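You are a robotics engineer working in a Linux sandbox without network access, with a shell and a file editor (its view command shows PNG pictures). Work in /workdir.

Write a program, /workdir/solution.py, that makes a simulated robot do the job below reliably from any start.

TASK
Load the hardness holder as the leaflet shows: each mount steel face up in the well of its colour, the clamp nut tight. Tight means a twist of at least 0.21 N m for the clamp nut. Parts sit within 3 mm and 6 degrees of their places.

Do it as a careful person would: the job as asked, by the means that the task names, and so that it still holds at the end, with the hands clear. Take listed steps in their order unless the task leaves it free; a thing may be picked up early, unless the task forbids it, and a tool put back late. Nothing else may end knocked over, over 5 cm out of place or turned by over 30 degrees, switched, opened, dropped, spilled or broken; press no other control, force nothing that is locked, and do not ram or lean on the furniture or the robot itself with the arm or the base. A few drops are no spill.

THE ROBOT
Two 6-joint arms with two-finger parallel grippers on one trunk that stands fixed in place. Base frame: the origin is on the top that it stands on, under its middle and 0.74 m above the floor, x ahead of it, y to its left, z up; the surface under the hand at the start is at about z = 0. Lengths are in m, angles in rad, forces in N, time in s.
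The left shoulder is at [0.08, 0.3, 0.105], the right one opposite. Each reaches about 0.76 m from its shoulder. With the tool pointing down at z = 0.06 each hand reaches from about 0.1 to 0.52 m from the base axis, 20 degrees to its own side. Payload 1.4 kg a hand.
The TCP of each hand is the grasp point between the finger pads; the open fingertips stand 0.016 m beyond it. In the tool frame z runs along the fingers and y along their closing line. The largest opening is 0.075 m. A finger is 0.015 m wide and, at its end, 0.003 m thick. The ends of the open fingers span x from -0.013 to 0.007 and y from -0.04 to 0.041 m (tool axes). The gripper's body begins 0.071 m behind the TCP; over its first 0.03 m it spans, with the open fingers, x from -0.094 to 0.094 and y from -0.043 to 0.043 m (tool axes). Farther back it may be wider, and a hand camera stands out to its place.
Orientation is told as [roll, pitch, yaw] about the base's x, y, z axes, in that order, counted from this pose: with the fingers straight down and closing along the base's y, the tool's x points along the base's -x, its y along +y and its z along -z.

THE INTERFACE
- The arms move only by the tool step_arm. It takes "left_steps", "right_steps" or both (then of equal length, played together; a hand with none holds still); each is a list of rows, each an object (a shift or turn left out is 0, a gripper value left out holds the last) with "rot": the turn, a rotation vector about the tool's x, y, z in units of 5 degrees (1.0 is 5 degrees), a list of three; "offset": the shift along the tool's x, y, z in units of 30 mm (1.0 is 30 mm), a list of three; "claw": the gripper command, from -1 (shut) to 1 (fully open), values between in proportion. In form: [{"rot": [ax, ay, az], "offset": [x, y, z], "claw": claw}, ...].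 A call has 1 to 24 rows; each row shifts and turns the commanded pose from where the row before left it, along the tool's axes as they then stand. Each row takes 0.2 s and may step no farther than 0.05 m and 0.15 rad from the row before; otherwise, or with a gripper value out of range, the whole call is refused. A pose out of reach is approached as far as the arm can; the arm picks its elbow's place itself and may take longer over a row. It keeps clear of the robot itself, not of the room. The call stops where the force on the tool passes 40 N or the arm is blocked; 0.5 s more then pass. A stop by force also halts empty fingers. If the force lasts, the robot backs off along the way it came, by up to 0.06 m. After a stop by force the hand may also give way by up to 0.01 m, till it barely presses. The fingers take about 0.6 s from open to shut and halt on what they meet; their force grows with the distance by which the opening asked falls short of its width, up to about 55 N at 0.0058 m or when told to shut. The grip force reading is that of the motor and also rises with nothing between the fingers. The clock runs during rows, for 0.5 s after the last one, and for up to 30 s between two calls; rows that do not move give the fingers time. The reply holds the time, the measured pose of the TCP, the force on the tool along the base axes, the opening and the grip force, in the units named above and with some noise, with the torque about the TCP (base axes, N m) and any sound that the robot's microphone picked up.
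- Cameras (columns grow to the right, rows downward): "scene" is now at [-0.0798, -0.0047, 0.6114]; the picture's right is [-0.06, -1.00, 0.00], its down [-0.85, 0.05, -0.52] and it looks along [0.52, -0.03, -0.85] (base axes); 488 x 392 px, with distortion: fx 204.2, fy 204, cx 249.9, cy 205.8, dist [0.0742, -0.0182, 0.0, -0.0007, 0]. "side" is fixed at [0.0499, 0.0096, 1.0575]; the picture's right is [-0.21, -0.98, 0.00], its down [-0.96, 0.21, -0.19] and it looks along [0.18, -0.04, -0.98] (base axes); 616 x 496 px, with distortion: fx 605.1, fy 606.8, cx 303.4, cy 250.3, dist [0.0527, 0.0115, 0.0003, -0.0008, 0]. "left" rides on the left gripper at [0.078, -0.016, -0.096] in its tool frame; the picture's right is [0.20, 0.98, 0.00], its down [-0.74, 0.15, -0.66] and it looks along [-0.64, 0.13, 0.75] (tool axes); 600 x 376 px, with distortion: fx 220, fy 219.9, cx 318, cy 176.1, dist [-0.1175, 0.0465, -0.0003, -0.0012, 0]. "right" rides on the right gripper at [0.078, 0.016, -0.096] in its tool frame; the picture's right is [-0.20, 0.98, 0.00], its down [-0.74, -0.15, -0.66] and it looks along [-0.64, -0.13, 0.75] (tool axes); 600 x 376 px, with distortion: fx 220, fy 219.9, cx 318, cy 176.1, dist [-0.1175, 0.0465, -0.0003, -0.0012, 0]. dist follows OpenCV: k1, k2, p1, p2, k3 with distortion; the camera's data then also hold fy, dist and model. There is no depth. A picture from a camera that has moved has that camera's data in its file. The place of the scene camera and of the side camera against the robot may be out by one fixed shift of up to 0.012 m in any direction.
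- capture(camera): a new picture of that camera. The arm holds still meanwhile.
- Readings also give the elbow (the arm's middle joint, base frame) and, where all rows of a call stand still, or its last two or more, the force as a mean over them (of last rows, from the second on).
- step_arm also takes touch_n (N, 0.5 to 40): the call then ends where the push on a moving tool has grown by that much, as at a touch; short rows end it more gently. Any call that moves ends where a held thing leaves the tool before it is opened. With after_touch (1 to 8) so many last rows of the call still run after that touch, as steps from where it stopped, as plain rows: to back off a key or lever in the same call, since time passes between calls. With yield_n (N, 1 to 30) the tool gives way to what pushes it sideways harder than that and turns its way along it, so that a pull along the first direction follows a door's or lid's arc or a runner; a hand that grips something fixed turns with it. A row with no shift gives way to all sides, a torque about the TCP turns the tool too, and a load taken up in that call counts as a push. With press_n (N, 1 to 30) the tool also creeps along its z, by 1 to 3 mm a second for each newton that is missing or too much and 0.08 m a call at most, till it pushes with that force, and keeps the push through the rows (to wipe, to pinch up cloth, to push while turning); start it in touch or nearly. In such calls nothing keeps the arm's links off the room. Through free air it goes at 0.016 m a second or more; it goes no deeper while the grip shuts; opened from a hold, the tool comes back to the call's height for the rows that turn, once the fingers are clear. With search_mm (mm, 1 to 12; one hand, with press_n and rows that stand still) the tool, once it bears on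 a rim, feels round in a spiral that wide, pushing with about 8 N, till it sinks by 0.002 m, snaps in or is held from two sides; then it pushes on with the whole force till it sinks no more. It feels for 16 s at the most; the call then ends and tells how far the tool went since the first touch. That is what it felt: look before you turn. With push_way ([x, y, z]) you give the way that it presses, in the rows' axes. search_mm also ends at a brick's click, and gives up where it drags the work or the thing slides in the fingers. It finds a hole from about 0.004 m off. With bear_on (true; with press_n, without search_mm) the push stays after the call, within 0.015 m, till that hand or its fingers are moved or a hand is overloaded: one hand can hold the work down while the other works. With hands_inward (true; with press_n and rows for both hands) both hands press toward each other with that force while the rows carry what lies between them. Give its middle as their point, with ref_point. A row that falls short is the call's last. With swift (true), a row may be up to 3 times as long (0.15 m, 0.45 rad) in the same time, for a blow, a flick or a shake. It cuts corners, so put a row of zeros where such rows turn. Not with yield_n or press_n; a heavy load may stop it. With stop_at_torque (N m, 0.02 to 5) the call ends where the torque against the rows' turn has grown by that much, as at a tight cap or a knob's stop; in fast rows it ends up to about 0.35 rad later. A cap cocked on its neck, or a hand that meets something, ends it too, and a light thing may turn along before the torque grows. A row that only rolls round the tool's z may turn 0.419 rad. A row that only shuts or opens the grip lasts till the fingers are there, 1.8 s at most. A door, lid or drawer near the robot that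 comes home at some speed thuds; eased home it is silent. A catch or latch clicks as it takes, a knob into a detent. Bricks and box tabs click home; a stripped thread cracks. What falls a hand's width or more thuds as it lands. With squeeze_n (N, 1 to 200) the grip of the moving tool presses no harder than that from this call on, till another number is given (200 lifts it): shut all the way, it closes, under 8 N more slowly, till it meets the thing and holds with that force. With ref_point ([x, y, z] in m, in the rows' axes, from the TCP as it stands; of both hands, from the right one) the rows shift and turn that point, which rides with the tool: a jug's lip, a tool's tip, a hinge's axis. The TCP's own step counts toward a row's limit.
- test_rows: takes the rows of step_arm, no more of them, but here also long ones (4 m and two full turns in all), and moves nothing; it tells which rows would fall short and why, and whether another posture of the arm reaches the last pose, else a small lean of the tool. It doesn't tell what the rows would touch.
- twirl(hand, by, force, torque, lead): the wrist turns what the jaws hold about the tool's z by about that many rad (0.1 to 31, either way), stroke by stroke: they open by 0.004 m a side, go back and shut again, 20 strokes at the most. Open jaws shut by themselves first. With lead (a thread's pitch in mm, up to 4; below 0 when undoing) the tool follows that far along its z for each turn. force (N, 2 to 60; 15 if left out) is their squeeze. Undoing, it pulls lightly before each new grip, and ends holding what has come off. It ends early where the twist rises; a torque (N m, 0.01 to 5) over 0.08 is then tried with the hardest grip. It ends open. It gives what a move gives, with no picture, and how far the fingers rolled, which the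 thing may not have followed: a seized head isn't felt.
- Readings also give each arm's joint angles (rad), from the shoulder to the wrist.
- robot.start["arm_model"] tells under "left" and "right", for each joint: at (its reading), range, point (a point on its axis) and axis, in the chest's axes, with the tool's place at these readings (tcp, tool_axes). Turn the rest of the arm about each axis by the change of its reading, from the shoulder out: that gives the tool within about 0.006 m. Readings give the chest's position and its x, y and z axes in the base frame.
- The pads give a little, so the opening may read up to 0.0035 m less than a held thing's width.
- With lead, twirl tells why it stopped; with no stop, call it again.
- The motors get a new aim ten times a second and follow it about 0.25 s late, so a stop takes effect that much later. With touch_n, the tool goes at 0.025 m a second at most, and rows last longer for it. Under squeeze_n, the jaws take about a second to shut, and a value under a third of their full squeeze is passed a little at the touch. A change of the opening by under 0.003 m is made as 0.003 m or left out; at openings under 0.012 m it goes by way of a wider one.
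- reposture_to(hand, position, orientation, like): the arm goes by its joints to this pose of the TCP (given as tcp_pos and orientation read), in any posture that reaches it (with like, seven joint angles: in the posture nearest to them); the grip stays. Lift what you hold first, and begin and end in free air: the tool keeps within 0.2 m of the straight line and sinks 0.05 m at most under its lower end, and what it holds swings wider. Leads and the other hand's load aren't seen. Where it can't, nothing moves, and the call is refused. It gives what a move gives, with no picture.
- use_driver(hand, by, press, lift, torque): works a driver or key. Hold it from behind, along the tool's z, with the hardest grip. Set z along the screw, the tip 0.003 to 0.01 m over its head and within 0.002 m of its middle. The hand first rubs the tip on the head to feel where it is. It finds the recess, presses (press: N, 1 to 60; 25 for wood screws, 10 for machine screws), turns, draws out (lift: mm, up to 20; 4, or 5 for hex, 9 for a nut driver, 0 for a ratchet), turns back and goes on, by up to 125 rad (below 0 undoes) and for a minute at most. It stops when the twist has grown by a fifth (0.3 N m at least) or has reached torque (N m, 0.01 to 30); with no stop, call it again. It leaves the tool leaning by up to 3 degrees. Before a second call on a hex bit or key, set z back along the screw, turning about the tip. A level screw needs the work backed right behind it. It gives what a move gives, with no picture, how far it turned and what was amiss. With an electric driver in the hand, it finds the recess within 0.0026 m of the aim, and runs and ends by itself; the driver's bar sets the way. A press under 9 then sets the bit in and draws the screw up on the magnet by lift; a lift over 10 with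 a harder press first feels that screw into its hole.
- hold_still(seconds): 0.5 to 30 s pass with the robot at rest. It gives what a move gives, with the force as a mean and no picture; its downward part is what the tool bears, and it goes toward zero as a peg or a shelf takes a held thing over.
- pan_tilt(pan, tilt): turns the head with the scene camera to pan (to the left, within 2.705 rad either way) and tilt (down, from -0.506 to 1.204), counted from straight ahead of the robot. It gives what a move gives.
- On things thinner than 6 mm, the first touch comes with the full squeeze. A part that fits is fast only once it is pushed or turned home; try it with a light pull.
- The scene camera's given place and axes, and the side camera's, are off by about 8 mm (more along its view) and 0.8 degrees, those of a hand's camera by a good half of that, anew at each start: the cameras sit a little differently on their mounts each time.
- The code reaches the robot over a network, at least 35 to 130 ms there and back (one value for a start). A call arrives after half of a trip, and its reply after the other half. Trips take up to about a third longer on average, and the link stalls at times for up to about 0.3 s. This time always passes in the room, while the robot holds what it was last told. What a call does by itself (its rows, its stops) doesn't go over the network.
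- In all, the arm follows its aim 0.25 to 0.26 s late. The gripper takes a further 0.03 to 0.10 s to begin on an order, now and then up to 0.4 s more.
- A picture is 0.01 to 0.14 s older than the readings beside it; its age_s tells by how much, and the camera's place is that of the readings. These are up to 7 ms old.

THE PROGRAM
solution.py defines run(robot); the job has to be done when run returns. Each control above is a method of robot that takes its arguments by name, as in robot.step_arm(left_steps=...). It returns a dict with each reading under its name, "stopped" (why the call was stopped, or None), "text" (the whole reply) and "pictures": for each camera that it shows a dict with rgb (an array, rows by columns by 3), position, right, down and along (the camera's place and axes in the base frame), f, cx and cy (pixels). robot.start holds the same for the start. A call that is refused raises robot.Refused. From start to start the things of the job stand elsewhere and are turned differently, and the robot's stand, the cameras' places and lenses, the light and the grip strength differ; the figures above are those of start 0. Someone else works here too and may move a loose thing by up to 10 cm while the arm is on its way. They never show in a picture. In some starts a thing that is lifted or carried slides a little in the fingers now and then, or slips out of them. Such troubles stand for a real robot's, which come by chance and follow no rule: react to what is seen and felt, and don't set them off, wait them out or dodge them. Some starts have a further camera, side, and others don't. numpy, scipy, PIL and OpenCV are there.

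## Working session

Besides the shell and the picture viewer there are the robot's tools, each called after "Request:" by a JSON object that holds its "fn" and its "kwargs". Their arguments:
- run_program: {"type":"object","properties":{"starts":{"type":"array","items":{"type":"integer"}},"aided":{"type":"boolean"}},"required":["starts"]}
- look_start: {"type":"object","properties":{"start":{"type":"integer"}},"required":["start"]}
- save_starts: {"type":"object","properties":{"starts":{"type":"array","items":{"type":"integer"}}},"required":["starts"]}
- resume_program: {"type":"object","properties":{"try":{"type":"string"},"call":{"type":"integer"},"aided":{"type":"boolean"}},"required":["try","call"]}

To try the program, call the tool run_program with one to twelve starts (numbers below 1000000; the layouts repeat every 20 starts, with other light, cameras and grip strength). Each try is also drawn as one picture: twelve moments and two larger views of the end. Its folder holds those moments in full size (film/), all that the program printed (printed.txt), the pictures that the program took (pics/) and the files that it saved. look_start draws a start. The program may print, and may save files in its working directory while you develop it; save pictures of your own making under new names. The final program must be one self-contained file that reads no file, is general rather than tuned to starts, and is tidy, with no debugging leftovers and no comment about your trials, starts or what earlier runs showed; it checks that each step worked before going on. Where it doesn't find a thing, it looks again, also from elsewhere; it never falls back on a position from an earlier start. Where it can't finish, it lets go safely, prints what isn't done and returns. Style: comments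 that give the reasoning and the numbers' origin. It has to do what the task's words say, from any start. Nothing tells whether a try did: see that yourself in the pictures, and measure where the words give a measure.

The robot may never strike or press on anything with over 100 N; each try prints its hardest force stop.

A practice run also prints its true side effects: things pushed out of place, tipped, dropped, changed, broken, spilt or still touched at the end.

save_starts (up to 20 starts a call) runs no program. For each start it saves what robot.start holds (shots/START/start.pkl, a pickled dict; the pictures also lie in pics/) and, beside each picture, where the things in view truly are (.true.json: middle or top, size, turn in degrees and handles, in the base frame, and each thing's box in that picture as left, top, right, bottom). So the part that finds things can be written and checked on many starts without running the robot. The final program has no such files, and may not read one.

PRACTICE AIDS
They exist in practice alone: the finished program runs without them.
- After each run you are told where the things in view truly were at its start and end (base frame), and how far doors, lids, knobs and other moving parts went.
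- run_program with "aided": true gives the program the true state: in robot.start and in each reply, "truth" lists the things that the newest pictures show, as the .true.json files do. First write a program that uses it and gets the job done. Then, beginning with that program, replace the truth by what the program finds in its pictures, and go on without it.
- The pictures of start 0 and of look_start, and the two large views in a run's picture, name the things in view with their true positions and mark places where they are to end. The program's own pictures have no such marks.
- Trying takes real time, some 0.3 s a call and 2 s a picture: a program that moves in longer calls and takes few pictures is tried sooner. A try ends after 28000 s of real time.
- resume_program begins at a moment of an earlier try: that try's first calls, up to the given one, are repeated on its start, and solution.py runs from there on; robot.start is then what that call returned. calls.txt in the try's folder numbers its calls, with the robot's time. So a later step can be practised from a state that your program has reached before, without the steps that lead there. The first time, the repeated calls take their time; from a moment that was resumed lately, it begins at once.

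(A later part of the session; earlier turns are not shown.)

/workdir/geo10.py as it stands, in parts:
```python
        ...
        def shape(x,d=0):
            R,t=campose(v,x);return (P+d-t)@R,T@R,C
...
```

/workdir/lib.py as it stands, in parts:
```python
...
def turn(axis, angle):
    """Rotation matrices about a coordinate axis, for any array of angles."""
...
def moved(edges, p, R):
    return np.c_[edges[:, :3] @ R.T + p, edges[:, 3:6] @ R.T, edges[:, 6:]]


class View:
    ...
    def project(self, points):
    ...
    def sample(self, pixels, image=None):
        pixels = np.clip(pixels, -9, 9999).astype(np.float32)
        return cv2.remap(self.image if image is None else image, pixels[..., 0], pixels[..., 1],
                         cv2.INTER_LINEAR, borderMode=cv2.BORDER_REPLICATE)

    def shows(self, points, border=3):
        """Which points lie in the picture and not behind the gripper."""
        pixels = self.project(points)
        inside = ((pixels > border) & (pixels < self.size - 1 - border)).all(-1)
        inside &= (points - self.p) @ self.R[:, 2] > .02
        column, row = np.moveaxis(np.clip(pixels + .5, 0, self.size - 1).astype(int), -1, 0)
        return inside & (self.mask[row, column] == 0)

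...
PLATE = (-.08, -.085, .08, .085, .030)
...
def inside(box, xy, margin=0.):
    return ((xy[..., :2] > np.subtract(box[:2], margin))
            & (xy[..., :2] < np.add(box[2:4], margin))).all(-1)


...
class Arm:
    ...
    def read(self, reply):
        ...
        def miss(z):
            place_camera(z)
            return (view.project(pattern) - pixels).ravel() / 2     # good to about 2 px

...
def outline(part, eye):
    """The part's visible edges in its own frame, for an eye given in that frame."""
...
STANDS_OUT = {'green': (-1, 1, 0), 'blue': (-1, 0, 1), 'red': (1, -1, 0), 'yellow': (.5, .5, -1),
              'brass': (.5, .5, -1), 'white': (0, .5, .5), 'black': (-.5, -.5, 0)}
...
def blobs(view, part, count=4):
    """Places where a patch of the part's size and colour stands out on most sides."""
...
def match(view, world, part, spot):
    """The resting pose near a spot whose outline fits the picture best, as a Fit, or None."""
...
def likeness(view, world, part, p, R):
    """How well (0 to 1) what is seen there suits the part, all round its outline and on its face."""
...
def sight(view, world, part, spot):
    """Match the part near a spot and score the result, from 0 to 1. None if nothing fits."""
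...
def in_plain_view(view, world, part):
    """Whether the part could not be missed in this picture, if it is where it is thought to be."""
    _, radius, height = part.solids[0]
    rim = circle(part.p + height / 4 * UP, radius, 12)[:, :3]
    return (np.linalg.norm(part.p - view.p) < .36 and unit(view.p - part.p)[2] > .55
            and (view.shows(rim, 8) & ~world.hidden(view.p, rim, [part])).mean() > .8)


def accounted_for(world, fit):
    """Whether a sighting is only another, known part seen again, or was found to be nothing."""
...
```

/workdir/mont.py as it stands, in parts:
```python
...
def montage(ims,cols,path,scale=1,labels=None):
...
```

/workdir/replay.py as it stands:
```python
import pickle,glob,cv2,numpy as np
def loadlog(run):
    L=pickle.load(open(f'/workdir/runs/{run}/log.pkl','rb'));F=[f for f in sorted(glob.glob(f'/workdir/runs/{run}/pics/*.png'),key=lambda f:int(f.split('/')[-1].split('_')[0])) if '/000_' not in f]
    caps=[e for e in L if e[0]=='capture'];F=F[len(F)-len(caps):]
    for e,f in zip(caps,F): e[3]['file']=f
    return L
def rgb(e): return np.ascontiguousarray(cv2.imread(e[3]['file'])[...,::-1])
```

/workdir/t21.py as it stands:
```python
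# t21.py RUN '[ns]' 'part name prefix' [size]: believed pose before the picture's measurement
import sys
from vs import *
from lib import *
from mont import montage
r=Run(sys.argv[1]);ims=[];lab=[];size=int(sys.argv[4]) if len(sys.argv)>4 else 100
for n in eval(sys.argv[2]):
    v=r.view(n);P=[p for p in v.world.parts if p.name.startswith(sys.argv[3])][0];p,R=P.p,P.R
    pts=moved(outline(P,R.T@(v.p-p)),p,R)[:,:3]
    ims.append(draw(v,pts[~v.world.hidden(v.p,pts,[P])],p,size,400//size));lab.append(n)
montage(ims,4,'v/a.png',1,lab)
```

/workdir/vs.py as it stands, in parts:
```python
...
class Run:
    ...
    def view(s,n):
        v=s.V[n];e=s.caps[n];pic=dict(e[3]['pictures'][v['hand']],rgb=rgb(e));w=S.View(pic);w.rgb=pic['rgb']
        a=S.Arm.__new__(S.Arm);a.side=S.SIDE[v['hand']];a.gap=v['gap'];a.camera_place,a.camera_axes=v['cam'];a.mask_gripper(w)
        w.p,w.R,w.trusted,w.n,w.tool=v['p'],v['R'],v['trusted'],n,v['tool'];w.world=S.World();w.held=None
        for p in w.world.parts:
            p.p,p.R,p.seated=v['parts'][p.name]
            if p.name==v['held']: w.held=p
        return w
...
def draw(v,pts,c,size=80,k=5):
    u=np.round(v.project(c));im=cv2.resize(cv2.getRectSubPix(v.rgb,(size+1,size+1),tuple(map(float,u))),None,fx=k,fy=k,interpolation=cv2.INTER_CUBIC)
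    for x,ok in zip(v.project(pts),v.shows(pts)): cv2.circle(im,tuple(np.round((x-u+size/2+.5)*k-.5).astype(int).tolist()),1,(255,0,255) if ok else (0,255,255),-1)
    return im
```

View /workdir/v/a.png

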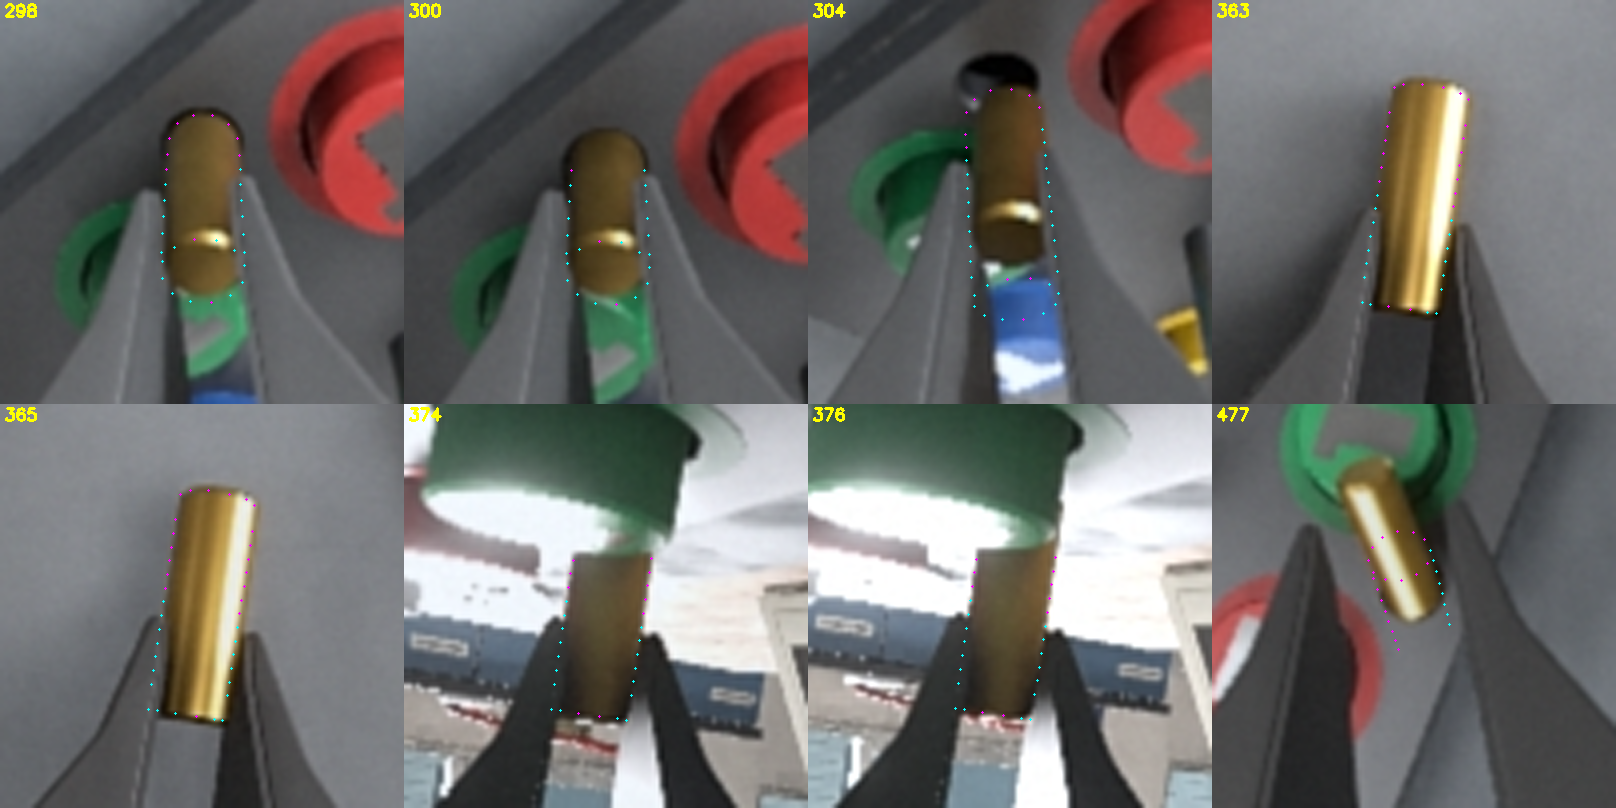

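```bash
cd /workdir && export OMP_NUM_THREADS=1 OPENBLAS_NUM_THREADS=1 && awk '$1>=347 && $1<=362 || $1>=441 && $1<=453' runs/018_start49/out.txt | grep pick | cut -c1-140; cat > t22.py <<'EOF'
import sys
from vs import *
from lib import *
from mont import montage
r=Run('018_start56');ims=[];lab=[]
p0=np.array([.027,.356,.015]);R0=turn(2,np.radians(-82))@turn(1,np.pi/2)
v=r.view(225);P=v.world.mounts[4];p0,R0=P.p,P.R
for n in sorted(r.V):
    if n>330: break
    v=r.view(n);P=v.world.mounts[4]
    if v.shows(p0[None],10)[0] and np.linalg.norm(v.p-p0)<.36 and len(ims)<12:
        f=sight(v,v.world,P,p0);b=blobs(v,P)
        print(n,'d %.2f'%np.linalg.norm(v.p-p0),v.trusted,f and 'sup %.2f like %.2f score %.2f'%(f.support,likeness(v,v.world,P,f.p,f.R),f.score),f and f.p*1e3,'blob',[round(np.linalg.norm(x-p0)*1e3) for x in b])
        ims.append(draw(v,moved(outline(P,R0.T@(v.p-p0)),p0,R0)[:,:3],p0,100,4));lab.append(n)
montage(ims,4,'v/a.png',1,lab)
EOF
python3 t22.py
```

```text
352   pick first (-4.9 -169.5 14.5 T92 y177) q1.0 inferred true(-6 -170 16 T90 y176) fix 0.87/123 err [ 13.7   2.2 -29.5]
354   pick first (-6.0 -170.0 13.5 T92 y177) q1.0 inferred true(-6 -170 16 T90 y176) fix 0.74/105 err [  9.2  -0.4 -11.4]
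356   pick first (-5.4 -170.2 12.0 T92 y176) q1.0 inferred true(-6 -170 16 T90 y176) fix 0.76/84 err [ 1.  -0.1 -1.7]
358   pick first (-5.4 -170.6 11.0 T92 y176) q1.0 inferred true(-6 -170 16 T90 y176) fix 0.71/82 err [ 1.4 -0.2 -2.3]
360   pick first (-5.3 -170.7 10.1 T92 y175) q1.0 inferred true(-6 -170 16 T90 y176) fix 0.78/83 err [ 2.  -0.2 -2.8]
443   pick first (121.7 -55.1 14.6 T87 y-120) q1.0 inferred true(120 -57 16 T90 y59) fix 0.85/207 err [-21.3   2.  -25.1]
445   pick first (123.1 -53.4 13.9 T87 y-120) q1.0 inferred true(120 -57 16 T90 y59) fix 0.81/190 err [ -8.5   2.4 -15.8]
447   pick first (124.5 -51.7 13.9 T87 y-120) q1.0 inferred true(120 -57 16 T90 y59) fix 0.82/141 err [ 1.3  0.8 -2.1]
449   pick first (124.6 -50.1 13.9 T87 y-120) q1.0 inferred true(120 -57 16 T90 y59) fix 0.80/137 err [ 2.8 -0.3 -1.3]
451   pick first (124.4 -50.2 13.7 T87 y-120) q1.0 inferred true(120 -57 16 T90 y59) fix 0.80/136 err [ 0.2 -1.8 -0.2]
14 d 0.25 True sup 0.83 like 0.67 score 0.50 [ 28.3 357.2  14.6] blob [66, 180, 10, 235]
22 d 0.26 False sup 0.57 like 0.35 score 0.18 [ 28.  357.7  15. ] blob [266, 255, 250, 181]
25 d 0.23 False sup 0.73 like 0.24 score 0.16 [ 27.8 357.   15.1] blob [270, 58, 350, 229]
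27 d 0.26 False sup 0.54 like 0.55 score 0.26 [ 35.  360.9  14.9] blob [172, 199, 157, 175]
53 d 0.31 True sup 0.85 like 0.89 score 0.68 [ 26.7 358.3  15. ] blob [398, 343, 11, 221]
125 d 0.17 True sup 0.43 like 0.52 score 0.17 [ 24.8 362.6  10. ] blob [351, 412, 182, 276]
127 d 0.15 True sup 0.41 like 0.63 score 0.21 [ 25.1 361.3  14.9] blob [353, 412, 182, 275]
129 d 0.14 True sup 0.69 like 0.46 score 0.28 [ 26.7 357.3  15.5] blob [355, 183, 279, 263]
131 d 0.14 True sup 0.73 like 0.50 score 0.33 [ 25.7 357.4  15. ] blob [355, 183, 410, 277]
134 d 0.14 True sup 0.70 like 0.41 score 0.26 [ 25.7 357.2  15. ] blob [182, 355, 410, 277]
136 d 0.17 False sup 0.61 like 0.65 score 0.36 [ 26.  358.9  14.8] blob [347, 332, 404, 180]
159 d 0.30 True sup 0.73 like 0.76 score 0.50 [ 27.1 359.9  14.5] blob [166, 266, 136, 195]
```

View /workdir/v/a.png

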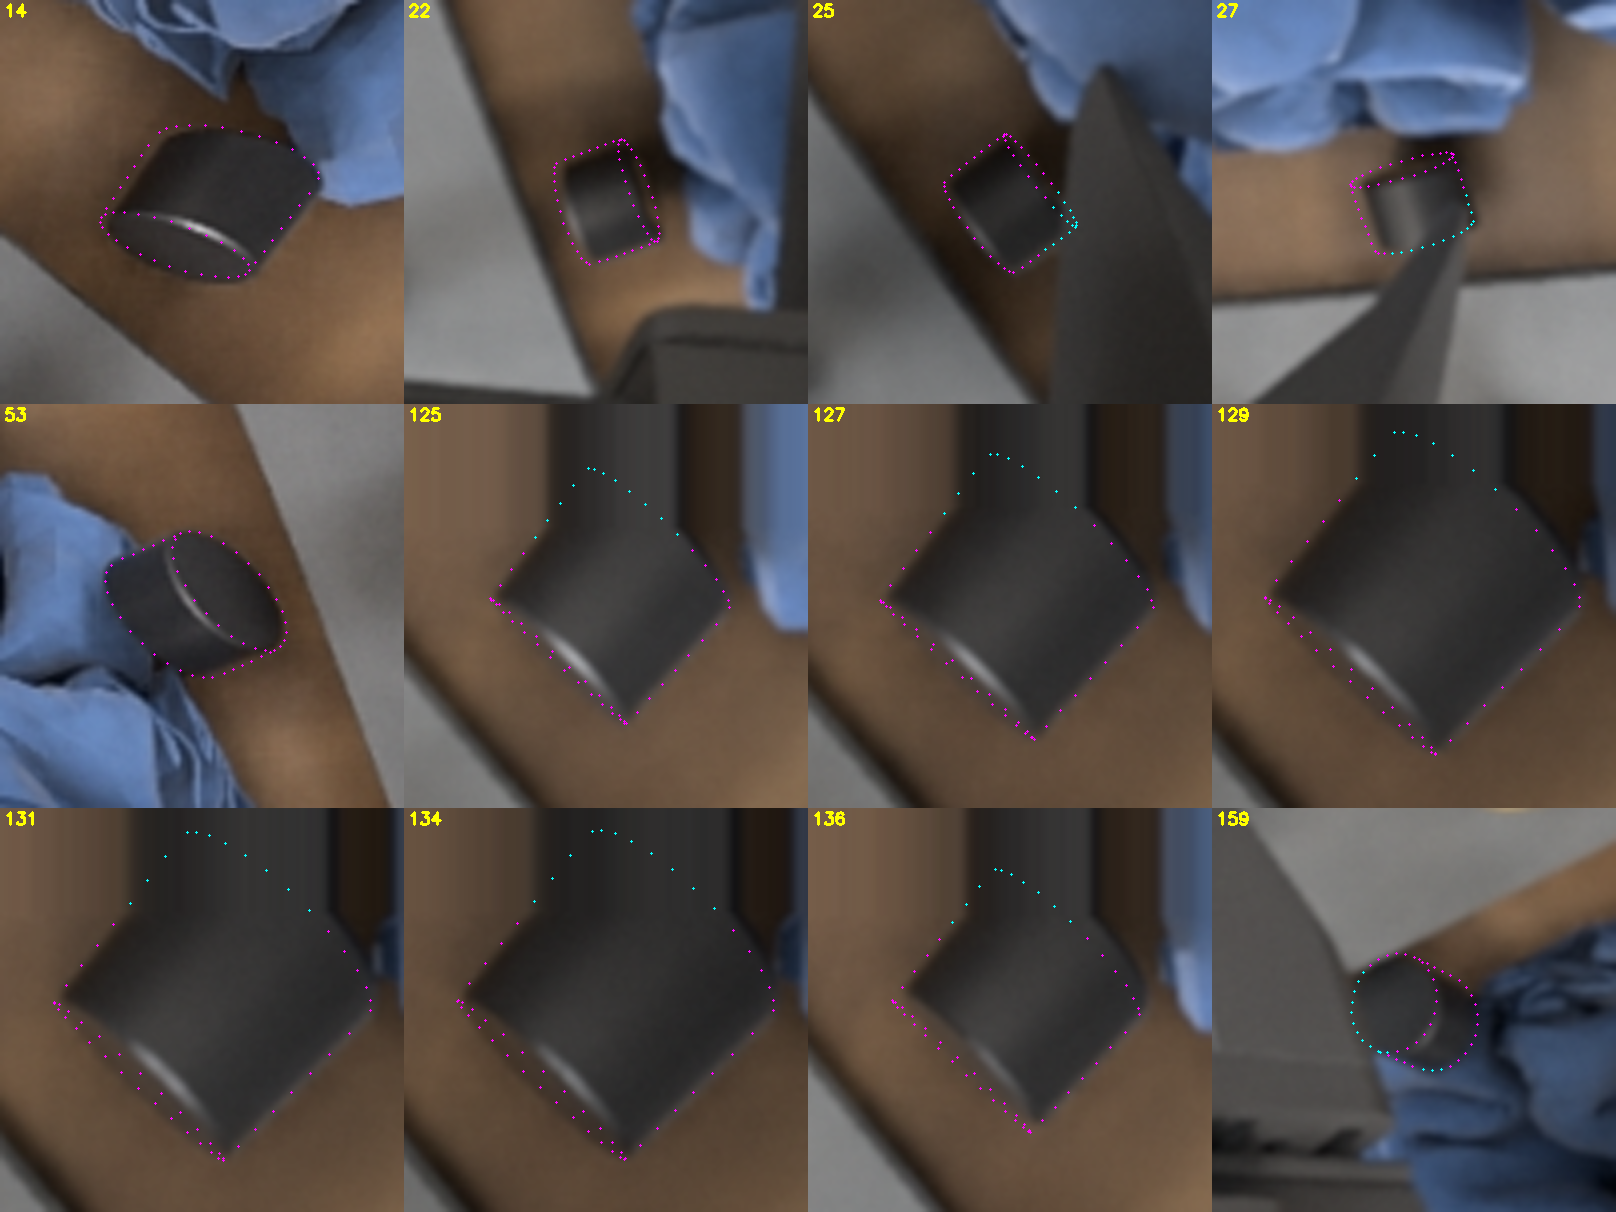

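```bash
cd /workdir && export OMP_NUM_THREADS=1 OPENBLAS_NUM_THREADS=1 && cat > t23.py <<'EOF'
# finder benchmark: t23.py 'runs' 'part names' ; per view in which the part is in plain view: blob hit and score; false positives
import sys,re
from vs import *
from lib import *
import lib
def first_poses(r):
    """pose of each part at its first pick = last pose before it is first held"""
    out={}
    for n in sorted(r.V):
        v=r.V[n]
        for k,(p,R,s) in v['parts'].items():
            if k==v['held']: out.setdefault(k,(None,None,0));out[k]=out[k][:2]+(out[k][2] or n,)
            elif p is not None and not out.get(k,(0,0,0))[2]: out[k]=(p,R,0)
    return out
def bench(run,names,nmax=330):
    r=Run(run);F=first_poses(r);res=[];fp=[]
    if run=='018_start56': F['black mount']=r.V[225]['parts']['black mount'][:2]+(0,)
    for n in sorted(r.V):
        if n>nmax or r.V[n]['held']: continue
        if r.V[n]['tool'][0][2]<.075: continue
        v=r.view(n);w=v.world
        for P in w.parts:
            if P.p is None and P.name in F and F[P.name][0] is not None and (not F[P.name][2] or n<F[P.name][2]): P.p,P.R=F[P.name][:2]
        for P in w.parts:
            if P.name not in names or P.name not in F: continue
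            p,R,held=F[P.name]
            if held and n>=held or p is None: continue
            P.p,P.R=p,R;plain=in_plain_view(v,w,P);P.p=None
            fits=[f for f in (sight(v,w,P,s) for s in blobs(v,P)) if f]
            good=[f.score for f in fits if np.linalg.norm(f.p-p)<.008]
            if plain: res.append(max(good,default=0))
            fp+=[(round(f.score*(.55 if inside(PLATE,f.p) else 1),2),run[-2:],n,P.name[:5],tuple(np.round(f.p*1e3).astype(int).tolist())) for f in fits if np.linalg.norm(f.p-p)>.02 and not accounted_for(w,f)]
            P.p=p
            if plain: res[-1]=(P.name,res[-1])
    return res,fp
if __name__=='__main__':
    if len(sys.argv)>3: exec(open(sys.argv[3]).read(),lib.__dict__)
    names=eval(sys.argv[2]);FP=[]
    for run in eval(sys.argv[1]):
        res,fp=bench(run,names);FP+=fp
        print(run[-2:],' | '.join(k[:5]+' '+' '.join('%d'%(100*s) for kk,s in res if kk==k) for k in names),flush=True)
    print('false',[sum(f[0]>t for f in FP) for t in (.35,.5,.6,.7)],sorted(FP)[::-1][:6])
EOF
cat > /tmp/p1.py <<'EOF'
def standing_out(colours, name):
    logs = np.log(colours + 8)
    return logs @ np.float32(STANDS_OUT[name]) - .4 * (name == 'black') * np.abs(logs[..., 0] - logs[..., 2])
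EOF
RUNS="['018_start%d'%s for s in (40,42,44,45,49,51,52,56)]"; NAMES="['black mount','clamp nut']"
(python3 t23.py "$RUNS" "$NAMES" > /tmp/a.txt 2>&1 & python3 t23.py "$RUNS" "$NAMES" /tmp/p1.py > /tmp/b.txt 2>&1; wait); cat /tmp/a.txt /tmp/b.txt; python3 t21.py 018_start56 '[217,223,225,227]' black 160
```

```text
40 black 0 0 95 0 59 77 | clamp 74 78 67 83
42 black 85 0 0 77 74 36 85 84 | clamp 84 69 89
44 black 71 39 0 77 | clamp 81 89 74 70 81 82
45 black 0 83 14 68 | clamp 88 88 81 13 69 73 84 85
49 black 82 82 30 | clamp 80 82 81
51 black 31 0 | clamp 92 87 0 85 84 73 63 44
52 black 86 0 79 82 | clamp 88 29 76 50 58 50 44
56 black 49 0 66 55 0 59 0 50 0 0 0 31 0 45 0 | clamp 89 50 78 98 89 81 82 76 84 87
false [np.int64(117), np.int64(5), np.int64(1), np.int64(0)] [(np.float64(0.61), '45', 10, 'clamp', (-86, 18, 48)), (np.float64(0.59), '40', 10, 'clamp', (-85, 13, 48)), (np.float64(0.57), '52', 6, 'black', (105, 74, 47)), (np.float64(0.51), '52', 4, 'black', (45, -26, 40)), (np.float64(0.51), '51', 8, 'black', (45, -28, 40)), (np.float64(0.48), '56', 19, 'black', (45, 27, 40))]
40 black 78 0 95 0 60 77 | clamp 74 78 67 83
42 black 85 0 0 77 75 36 85 84 | clamp 84 69 89
44 black 71 38 0 77 | clamp 81 89 74 69 81 81
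45 black 80 83 0 73 | clamp 88 88 81 13 69 73 84 85
49 black 82 82 70 | clamp 80 82 81
51 black 0 0 | clamp 92 88 0 85 83 73 63 44
52 black 86 0 79 82 | clamp 88 29 81 50 58 51 44
56 black 54 0 66 56 0 66 0 53 0 0 0 34 0 52 23 | clamp 89 49 78 98 89 81 82 75 84 87
false [np.int64(134), np.int64(5), np.int64(1), np.int64(0)] [(np.float64(0.61), '45', 10, 'clamp', (-86, 18, 48)), (np.float64(0.6), '40', 10, 'clamp', (-85, 13, 47)), (np.float64(0.57), '52', 6, 'black', (105, 74, 47)), (np.float64(0.51), '52', 4, 'black', (45, -26, 40)), (np.float64(0.51), '49', 8, 'black', (47, -28, 40)), (np.float64(0.5), '51', 22, 'clamp', (-87, 88, 29))]
```

View /workdir/v/a.png

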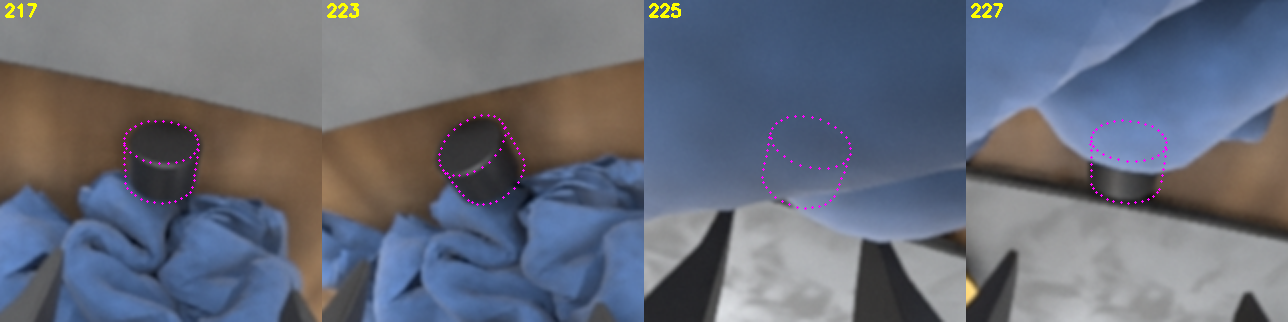

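```bash
cd /workdir && export OMP_NUM_THREADS=1 OPENBLAS_NUM_THREADS=1 && for s in 42 51 52; do grep -h -B2 -A12 "slipped" runs/018_start$s/out.txt | grep -v "search\|  pick" | cut -c1-170 | head -7; echo; done; grep -n "STUCK" -B1 runs/018_start5[12]/out.txt runs/018_start44/out.txt | grep feel | cut -c6-190
cat > t24.py <<'EOF'
# visual hull of the cloth heaps
from vs import *
from lib import *
g=np.mgrid[-.2:.26:.02,.34:.62:.01,0:.2:.005];P=np.moveaxis(g,0,-1)
for run,sgn in (('018_start56',1),('018_start49',1),('018_start49',-1)):
    r=Run(run);Q=P*[1,sgn,1];miss=np.zeros(P.shape[:3]);seen=miss.copy()
    for n in sorted(r.V):
        if not r.V[n]['trusted'] or n>(220 if run[-1]=='6' else 900): continue
        v=r.view(n);s=v.shows(Q,6)&(np.linalg.norm(Q-v.p,axis=-1)<.5)
        if not s.any(): continue
        hsv=cv2.cvtColor(v.image,cv2.COLOR_RGB2HSV)
        cloth=((hsv[...,0]>195)&(hsv[...,0]<250)&(hsv[...,1]>.15)) if sgn>0 else (hsv[...,0]>38)&(hsv[...,0]<65)&(hsv[...,1]>.3)
        cloth=cv2.dilate(cloth.astype(np.float32),np.ones((5,5)))
        c=v.sample(v.project(Q).reshape(len(Q),-1,2),cloth).reshape(s.shape)
        miss+=s&(c<.5);seen+=s
    occ=(miss<2)&(seen>3);h=np.where(occ,P[...,2],0).max(2)
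    print(run,sgn,'max height by y',dict(zip((P[0,:,0,1]*100).round().astype(int).tolist(),(h.max(0)*1e3).astype(int).tolist())))
    print('  by x (y<.46)',dict(zip((P[:,0,0,0]*100).round().astype(int).tolist(),(h[:,:12].max(1)*1e3).astype(int).tolist())))
EOF
python3 t24.py
```

```text
172   shut 28.3
173   feel black (121.5 63.2 19.2 T0 y180) q1.0 seen true(121 63 20 T0 y179) fix 0.77/270 sup 0.84 grip [ 0.6 -0.1 17.2] [-0.2  0.3] gap 28.3 F [ 2.9 -1.6  5.3]
174 INTERRUPTED a part has slipped out of the fingers
180 inspect black (120.3 63.6 20.0 T0 y177) q4.5 seen true(120 63 20 T0 y177)
180 plan black (120.3 63.6 20.0 T0 y177) q4.5 seen true(120 63 20 T0 y177) right cost 0.1 yaw 120 pitch 0 FINAL [ -0. -54.  32.] T0
191   shut 28.3
192   feel black (121.1 64.0 19.4 T0 y177) q1.0 seen true(122 63 20 T0 y176) fix 0.86/252 sup 0.90 grip [ 1.  -0.1 17.6] [-0.2  0. ] gap 28.3 F [-0.5 -0.7 -0.5]

460   feel second (-75.4 -176.8 34.4 T85 y179) q1.0 inferred true(-75 -176 40 T88 y-2) fix 0.84/63 sup 0.88 grip [ 1.9  0.1 23.9] [-41.1   0.1] gap 10.7 F [ 0.2  0.2 -2.7
460 put second (-75.4 -176.8 34.4 T85 y179) q1.0 inferred true(-75 -176 40 T88 y-2) left cost 3.2 yaw 0 pitch 0 FINAL [-66.   0.  39.] T0
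462 INTERRUPTED a part has slipped out of the fingers
471 inspect second (-110.7 -187.0 5.7 T88 y1) q0.0  true(-111 -187 6 T90 y0)
473 inspect second (-110.7 -187.0 5.7 T88 y1) q0.0  true(-111 -187 6 T90 y0)
475 inspect second (-110.9 -186.6 5.7 T88 y-0) q2.5  true(-111 -187 6 T90 y0)
475 plan second (-110.9 -186.6 5.7 T88 y-0) q2.5 inferred true(-111 -187 6 T90 y0) right cost 14.4 yaw -0 pitch 24 FINAL [-66.   0.  39.] T0

201   shut 28.5
202   feel red (-70.6 -180.8 19.6 T0 y77) q1.0 seen true(-70 -180 20 T0 y77) fix 0.94/63 sup 0.95 grip [-0.1 -0.3 15.5] [0.3 0.2] gap 28.5 F [-0.3  1.6  7.2]
203 INTERRUPTED a part has slipped out of the fingers
210 inspect red (-65.9 -174.1 20.0 T0 y78) q5.1 seen true(-66 -173 20 T0 y78)
210 plan red (-65.9 -174.1 20.0 T0 y78) q5.1 seen true(-66 -173 20 T0 y78) right cost 0.2 yaw 15 pitch 0 FINAL [ 46.8 -27.   32. ] T0
219   shut 28.8
220   feel red (-65.9 -173.9 19.6 T0 y77) q1.0 seen true(-66 -173 20 T0 y77) fix 0.85/289 sup 0.86 grip [ 0.5 -0.2 16.5] [-0.1  0. ] gap 28.8 F [0.1 0.8 5.8]

018_start51/out.txt-44-87   feel red (47.1 -27.5 37.9 T0 y0) q1.0 seen true(47 -28 38 T0 y0) fix 0.85/293 sup 0.80 grip [ 1.  -0.1 17.2] [ 0.1 -0.1] gap 28.9 F [2.3 1.7 6.5]
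018_start51/out.txt-209-357   feel second (-67.1 1.2 49.2 T6 y30) q1.0  true(-66 0 41 T1 y-61) fix 0.89/210 sup 0.68 grip [ 1.2 -0.4 12.6] [ 2.4 -0.4] gap 10.7 F [0.1 0.8 1.2]
018_start51/out.txt-217-371   feel second (-65.6 -0.2 50.5 T20 y30) q1.0  true(-68 2 41 T14 y-58) fix 0.89/213 sup 0.59 grip [-6.9  0.   8.9] [-14.5  -0.4] gap 10.7 F [-1.  -0.8 11.7]
018_start51/out.txt-222-379   feel second (-66.4 0.6 53.0 T1 y30) q1.0  true(-69 3 42 T17 y-56) fix 0.90/193 sup 0.37 grip [-7.2  0.   8.6] [-14.5  -0.4] gap 10.7 F [ 0.2  1.1 15.6]
018_start52/out.txt-47-91   feel green (46.8 27.5 37.0 T0 y0) q1.0 seen true(46 27 38 T0 y-2) fix 0.84/372 sup 0.94 grip [-1.3  0.2 17.3] [0.3 0.2] gap 29.1 F [1.6 1.2 6.1]
018_start52/out.txt-55-105   feel green (45.8 27.3 37.8 T0 y-0) q1.0 seen true(45 26 39 T0 y-2) fix 0.84/381 sup 0.87 grip [-1.3  0.4 17.2] [0.3 0.2] gap 29.1 F [2.9 1.1 6.2]
018_start52/out.txt-60-113   feel green (46.6 26.5 37.8 T0 y1) q1.0 seen true(46 26 39 T1 y-2) fix 0.83/376 sup 0.78 grip [-1.2  0.5 17.3] [0.3 0.2] gap 29.1 F [1.5 2.6 6.5]
018_start52/out.txt-220-380   feel second (-66.6 2.0 44.1 T0 y29) q1.0  true(-68 2 47 T1 y151) fix 0.91/271 sup 0.82 grip [ 1.7  0.6 19. ] [-0.4 -0.6] gap 10.5 F [ 0.2 -1.3  9.1]
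018_start52/out.txt-248-428   feel first (68.7 1.0 44.9 T6 y150) q1.0  true(66 0 41 T1 y20) fix 0.72/271 sup 0.72 grip [ 3.3  0.6 17.8] [5.6 0.2] gap 10.5 F [-0.1  0.5  1.7]
018_start44/out.txt-135-257   feel white (-46.4 -26.9 37.4 T0 y-1) q1.0 seen true(-46 -27 38 T1 y1) fix 0.84/184 sup 0.77 grip [-0.3  0.  15.7] [-0.2  0.4] gap 28.5 F [-1.9 -0.2  5.9]
018_start44/out.txt-175-306   feel second (-65.5 -0.8 45.2 T0 y0) q1.0  true(-66 0 45 T0 y-91) fix 0.79/255 sup 0.80 grip [-1.   0.6 20.6] [0.1 0.3] gap 10.5 F [-2.5 -0.3  5.4]
018_start56 1 max height by y {34: 135, 35: 120, 36: 120, 37: 105, 38: 90, 39: 90, 40: 85, 41: 80, 42: 75, 43: 75, 44: 65, 45: 60, 46: 55, 47: 55, 48: 50, 49: 45, 50: 45, 51: 40, 52: 35, 53: 30, 54: 25, 55: 20, 56: 15, 57: 10, 58: 0, 59: 0, 60: 0, 61: 0}
  by x (y<.46) {-20: 0, -18: 0, -16: 0, -14: 0, -12: 0, -10: 0, -8: 0, -6: 75, -4: 105, -2: 90, 0: 135, 2: 120, 4: 115, 6: 95, 8: 90, 10: 75, 12: 65, 14: 45, 16: 30, 18: 10, 20: 0, 22: 0, 24: 0}
018_start49 1 max height by y {34: 0, 35: 0, 36: 0, 37: 0, 38: 70, 39: 115, 40: 140, 41: 120, 42: 195, 43: 195, 44: 195, 45: 195, 46: 195, 47: 195, 48: 190, 49: 140, 50: 135, 51: 130, 52: 125, 53: 125, 54: 120, 55: 115, 56: 110, 57: 105, 58: 105, 59: 100, 60: 130, 61: 115}
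  by x (y<.46) {-20: 0, -18: 0, -16: 0, -14: 0, -12: 0, -10: 0, -8: 0, -6: 125, -4: 140, -2: 140, 0: 120, 2: 130, 4: 125, 6: 100, 8: 90, 10: 195, 12: 195, 14: 195, 16: 30, 18: 0, 20: 0, 22: 0, 24: 0}
018_start49 -1 max height by y {34: 0, 35: 0, 36: 0, 37: 0, 38: 0, 39: 0, 40: 160, 41: 160, 42: 150, 43: 140, 44: 130, 45: 130, 46: 115, 47: 110, 48: 70, 49: 75, 50: 70, 51: 60, 52: 60, 53: 55, 54: 40, 55: 25, 56: 20, 57: 20, 58: 10, 59: 0, 60: 0, 61: 0}
  by x (y<.46) {-20: 0, -18: 0, -16: 0, -14: 160, -12: 150, -10: 135, -8: 0, -6: 0, -4: 45, -2: 50, 0: 55, 2: 55, 4: 30, 6: 10, 8: 0, 10: 0, 12: 0, 14: 0, 16: 0, 18: 0, 20: 0, 22: 0, 24: 0}
```

```bash
cd /workdir && cat > t25.py <<'EOF'
import re,sys,glob,numpy as np
rows=[]
for f in sorted(glob.glob(f'runs/{sys.argv[1]}_*/out.txt')):
    d={}
    for l in open(f):
        m=re.match(r'\d+ SEATED (green|blue|yellow|white|black|red) .* y(-?\d+)\) q.*y(-?\d+)\)',l)
        if m: d.setdefault(m[1],[]).append((int(m[2]),int(m[3])))
    print(f[9:16],' '.join('%s:%s/%d'%(k[:3],','.join(str(a) for a,b in v),v[-1][1]) for k,v in d.items()))
EOF
python3 t25.py 018; grep -h "lined up" runs/018_start4[045]/out.txt | awk '{printf "%s ", $4}'; echo; grep -h "  check" runs/018_*/out.txt | awk '{print $3}' | sort -n | head -14 | tr '\n' ' '; grep -h "  nut " runs/018_*/out.txt | awk '{print $3}' | sort -n | head -5 | tr '\n' ' '; grep -h "STATE" runs/018_start40/out.txt | cut -c1-150 | tail -4;  grep -h "STATE" runs/018_start44/out.txt | cut -c1-150 | tail -3
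```

```text
start40 gre:-2,-2/-3 yel:0,0/0 red:-1,-1/-1 bla:0,0/0 blu:0,-1/-2 whi:0,0/0
start42 blu:0,0/0 yel:0,0/0 whi:0,1/1 red:-1,-1/-1 bla:-3,-3/-2 gre:0,0/-1
start44 gre:0,0/0 yel:1,2/1 bla:0,-1/-1 red:0,0/0 blu:0,-1/-1 whi:0,0/1
start45 gre:0,0/1 bla:0,0/-1 whi:0,0/-1 blu:-1,-1/-1 yel:0,-1/0 red:0,0/-1
start49 gre:0,1/4 blu:0,1/2 yel:0,0/0 whi:0,-1/1 bla:1,0/-1 red:0,0/0
start51 whi:1,1/2 red:1,0/0 bla:0,-1/-3 gre:0,-1/-2 yel:1,1/1 blu:0,0/0
start52 bla:1,1/1 gre:0,1/0 yel:0,0/0 red:0,0/0 blu:0,-1/-1 whi:-2,-2/-4
start56 gre:0/1 blu:0/-1 yel:0/0 whi:0/0 red:0/-1
1.4 1.8 0.2 1.1 1.0 0.4 1.0 0.7 1.2 0.2 2.8 2.1 2.4 1.8 0.9 0.6 0.5 1.1 0.3 1.7 1.2 0.3 0.5 2.2 1.1 2.1 0.5 1.6 0.9 0.8 0.6 0.6 2.4 1.4 1.7 0.4 0.6 0.7 0.2 1.0 0.9 0.5 1.4 0.9 0.3 2.3 2.0 1.4 0.6 1.8 2.0 0.3 0.9 0.6 1.4 0.9 1.9 0.1 1.6 0.6 0.9 0.7 2.5 1.1 
0.19 0.19 0.54 0.55 0.58 0.60 0.62 0.63 0.63 0.63 0.64 0.64 0.64 0.64 0.67 0.68 0.68 0.68 0.68 507 STATE clamp (-0.1 -0.0 76.8 T0 y0) q1.0  true(0 0 76 T0 y-118) fix 0.86/252 left 10.8 [ 0.9 -1.5 90. ]
515 STATE clamp (-0.0 -0.1 75.6 T0 y0) q1.0  true(0 0 75 T0 y17) fix 0.83/254 left 5.8 [-0.  -1.7 90.8]
523 STATE clamp (-0.2 0.1 74.9 T0 y0) q1.0  true(0 0 74 T0 y152) fix 0.86/257 left 3.1 [ 1.7 -2.3 89.1]
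531 STATE clamp (-0.4 0.1 74.1 T0 y0) q1.0  true(0 0 74 T0 y6) fix 0.85/251 left -0.4 [ 1.3  0.5 87. ]
514 STATE clamp (-0.0 0.2 75.8 T0 y-60) q1.0  true(0 0 76 T0 y153) fix 0.88/283 left 6.5 [-0.6  0.  90.3]
522 STATE clamp (-0.0 0.4 74.7 T0 y-60) q1.0  true(0 0 75 T0 y-67) fix 0.88/278 left 2.0 [-0.2  2.2 88.6]
528 STATE clamp (0.1 0.4 74.0 T0 y-60) q1.0  true(0 0 74 T0 y-170) fix 0.88/278 left -1.0 [-0.3  0.9 86.5]
```

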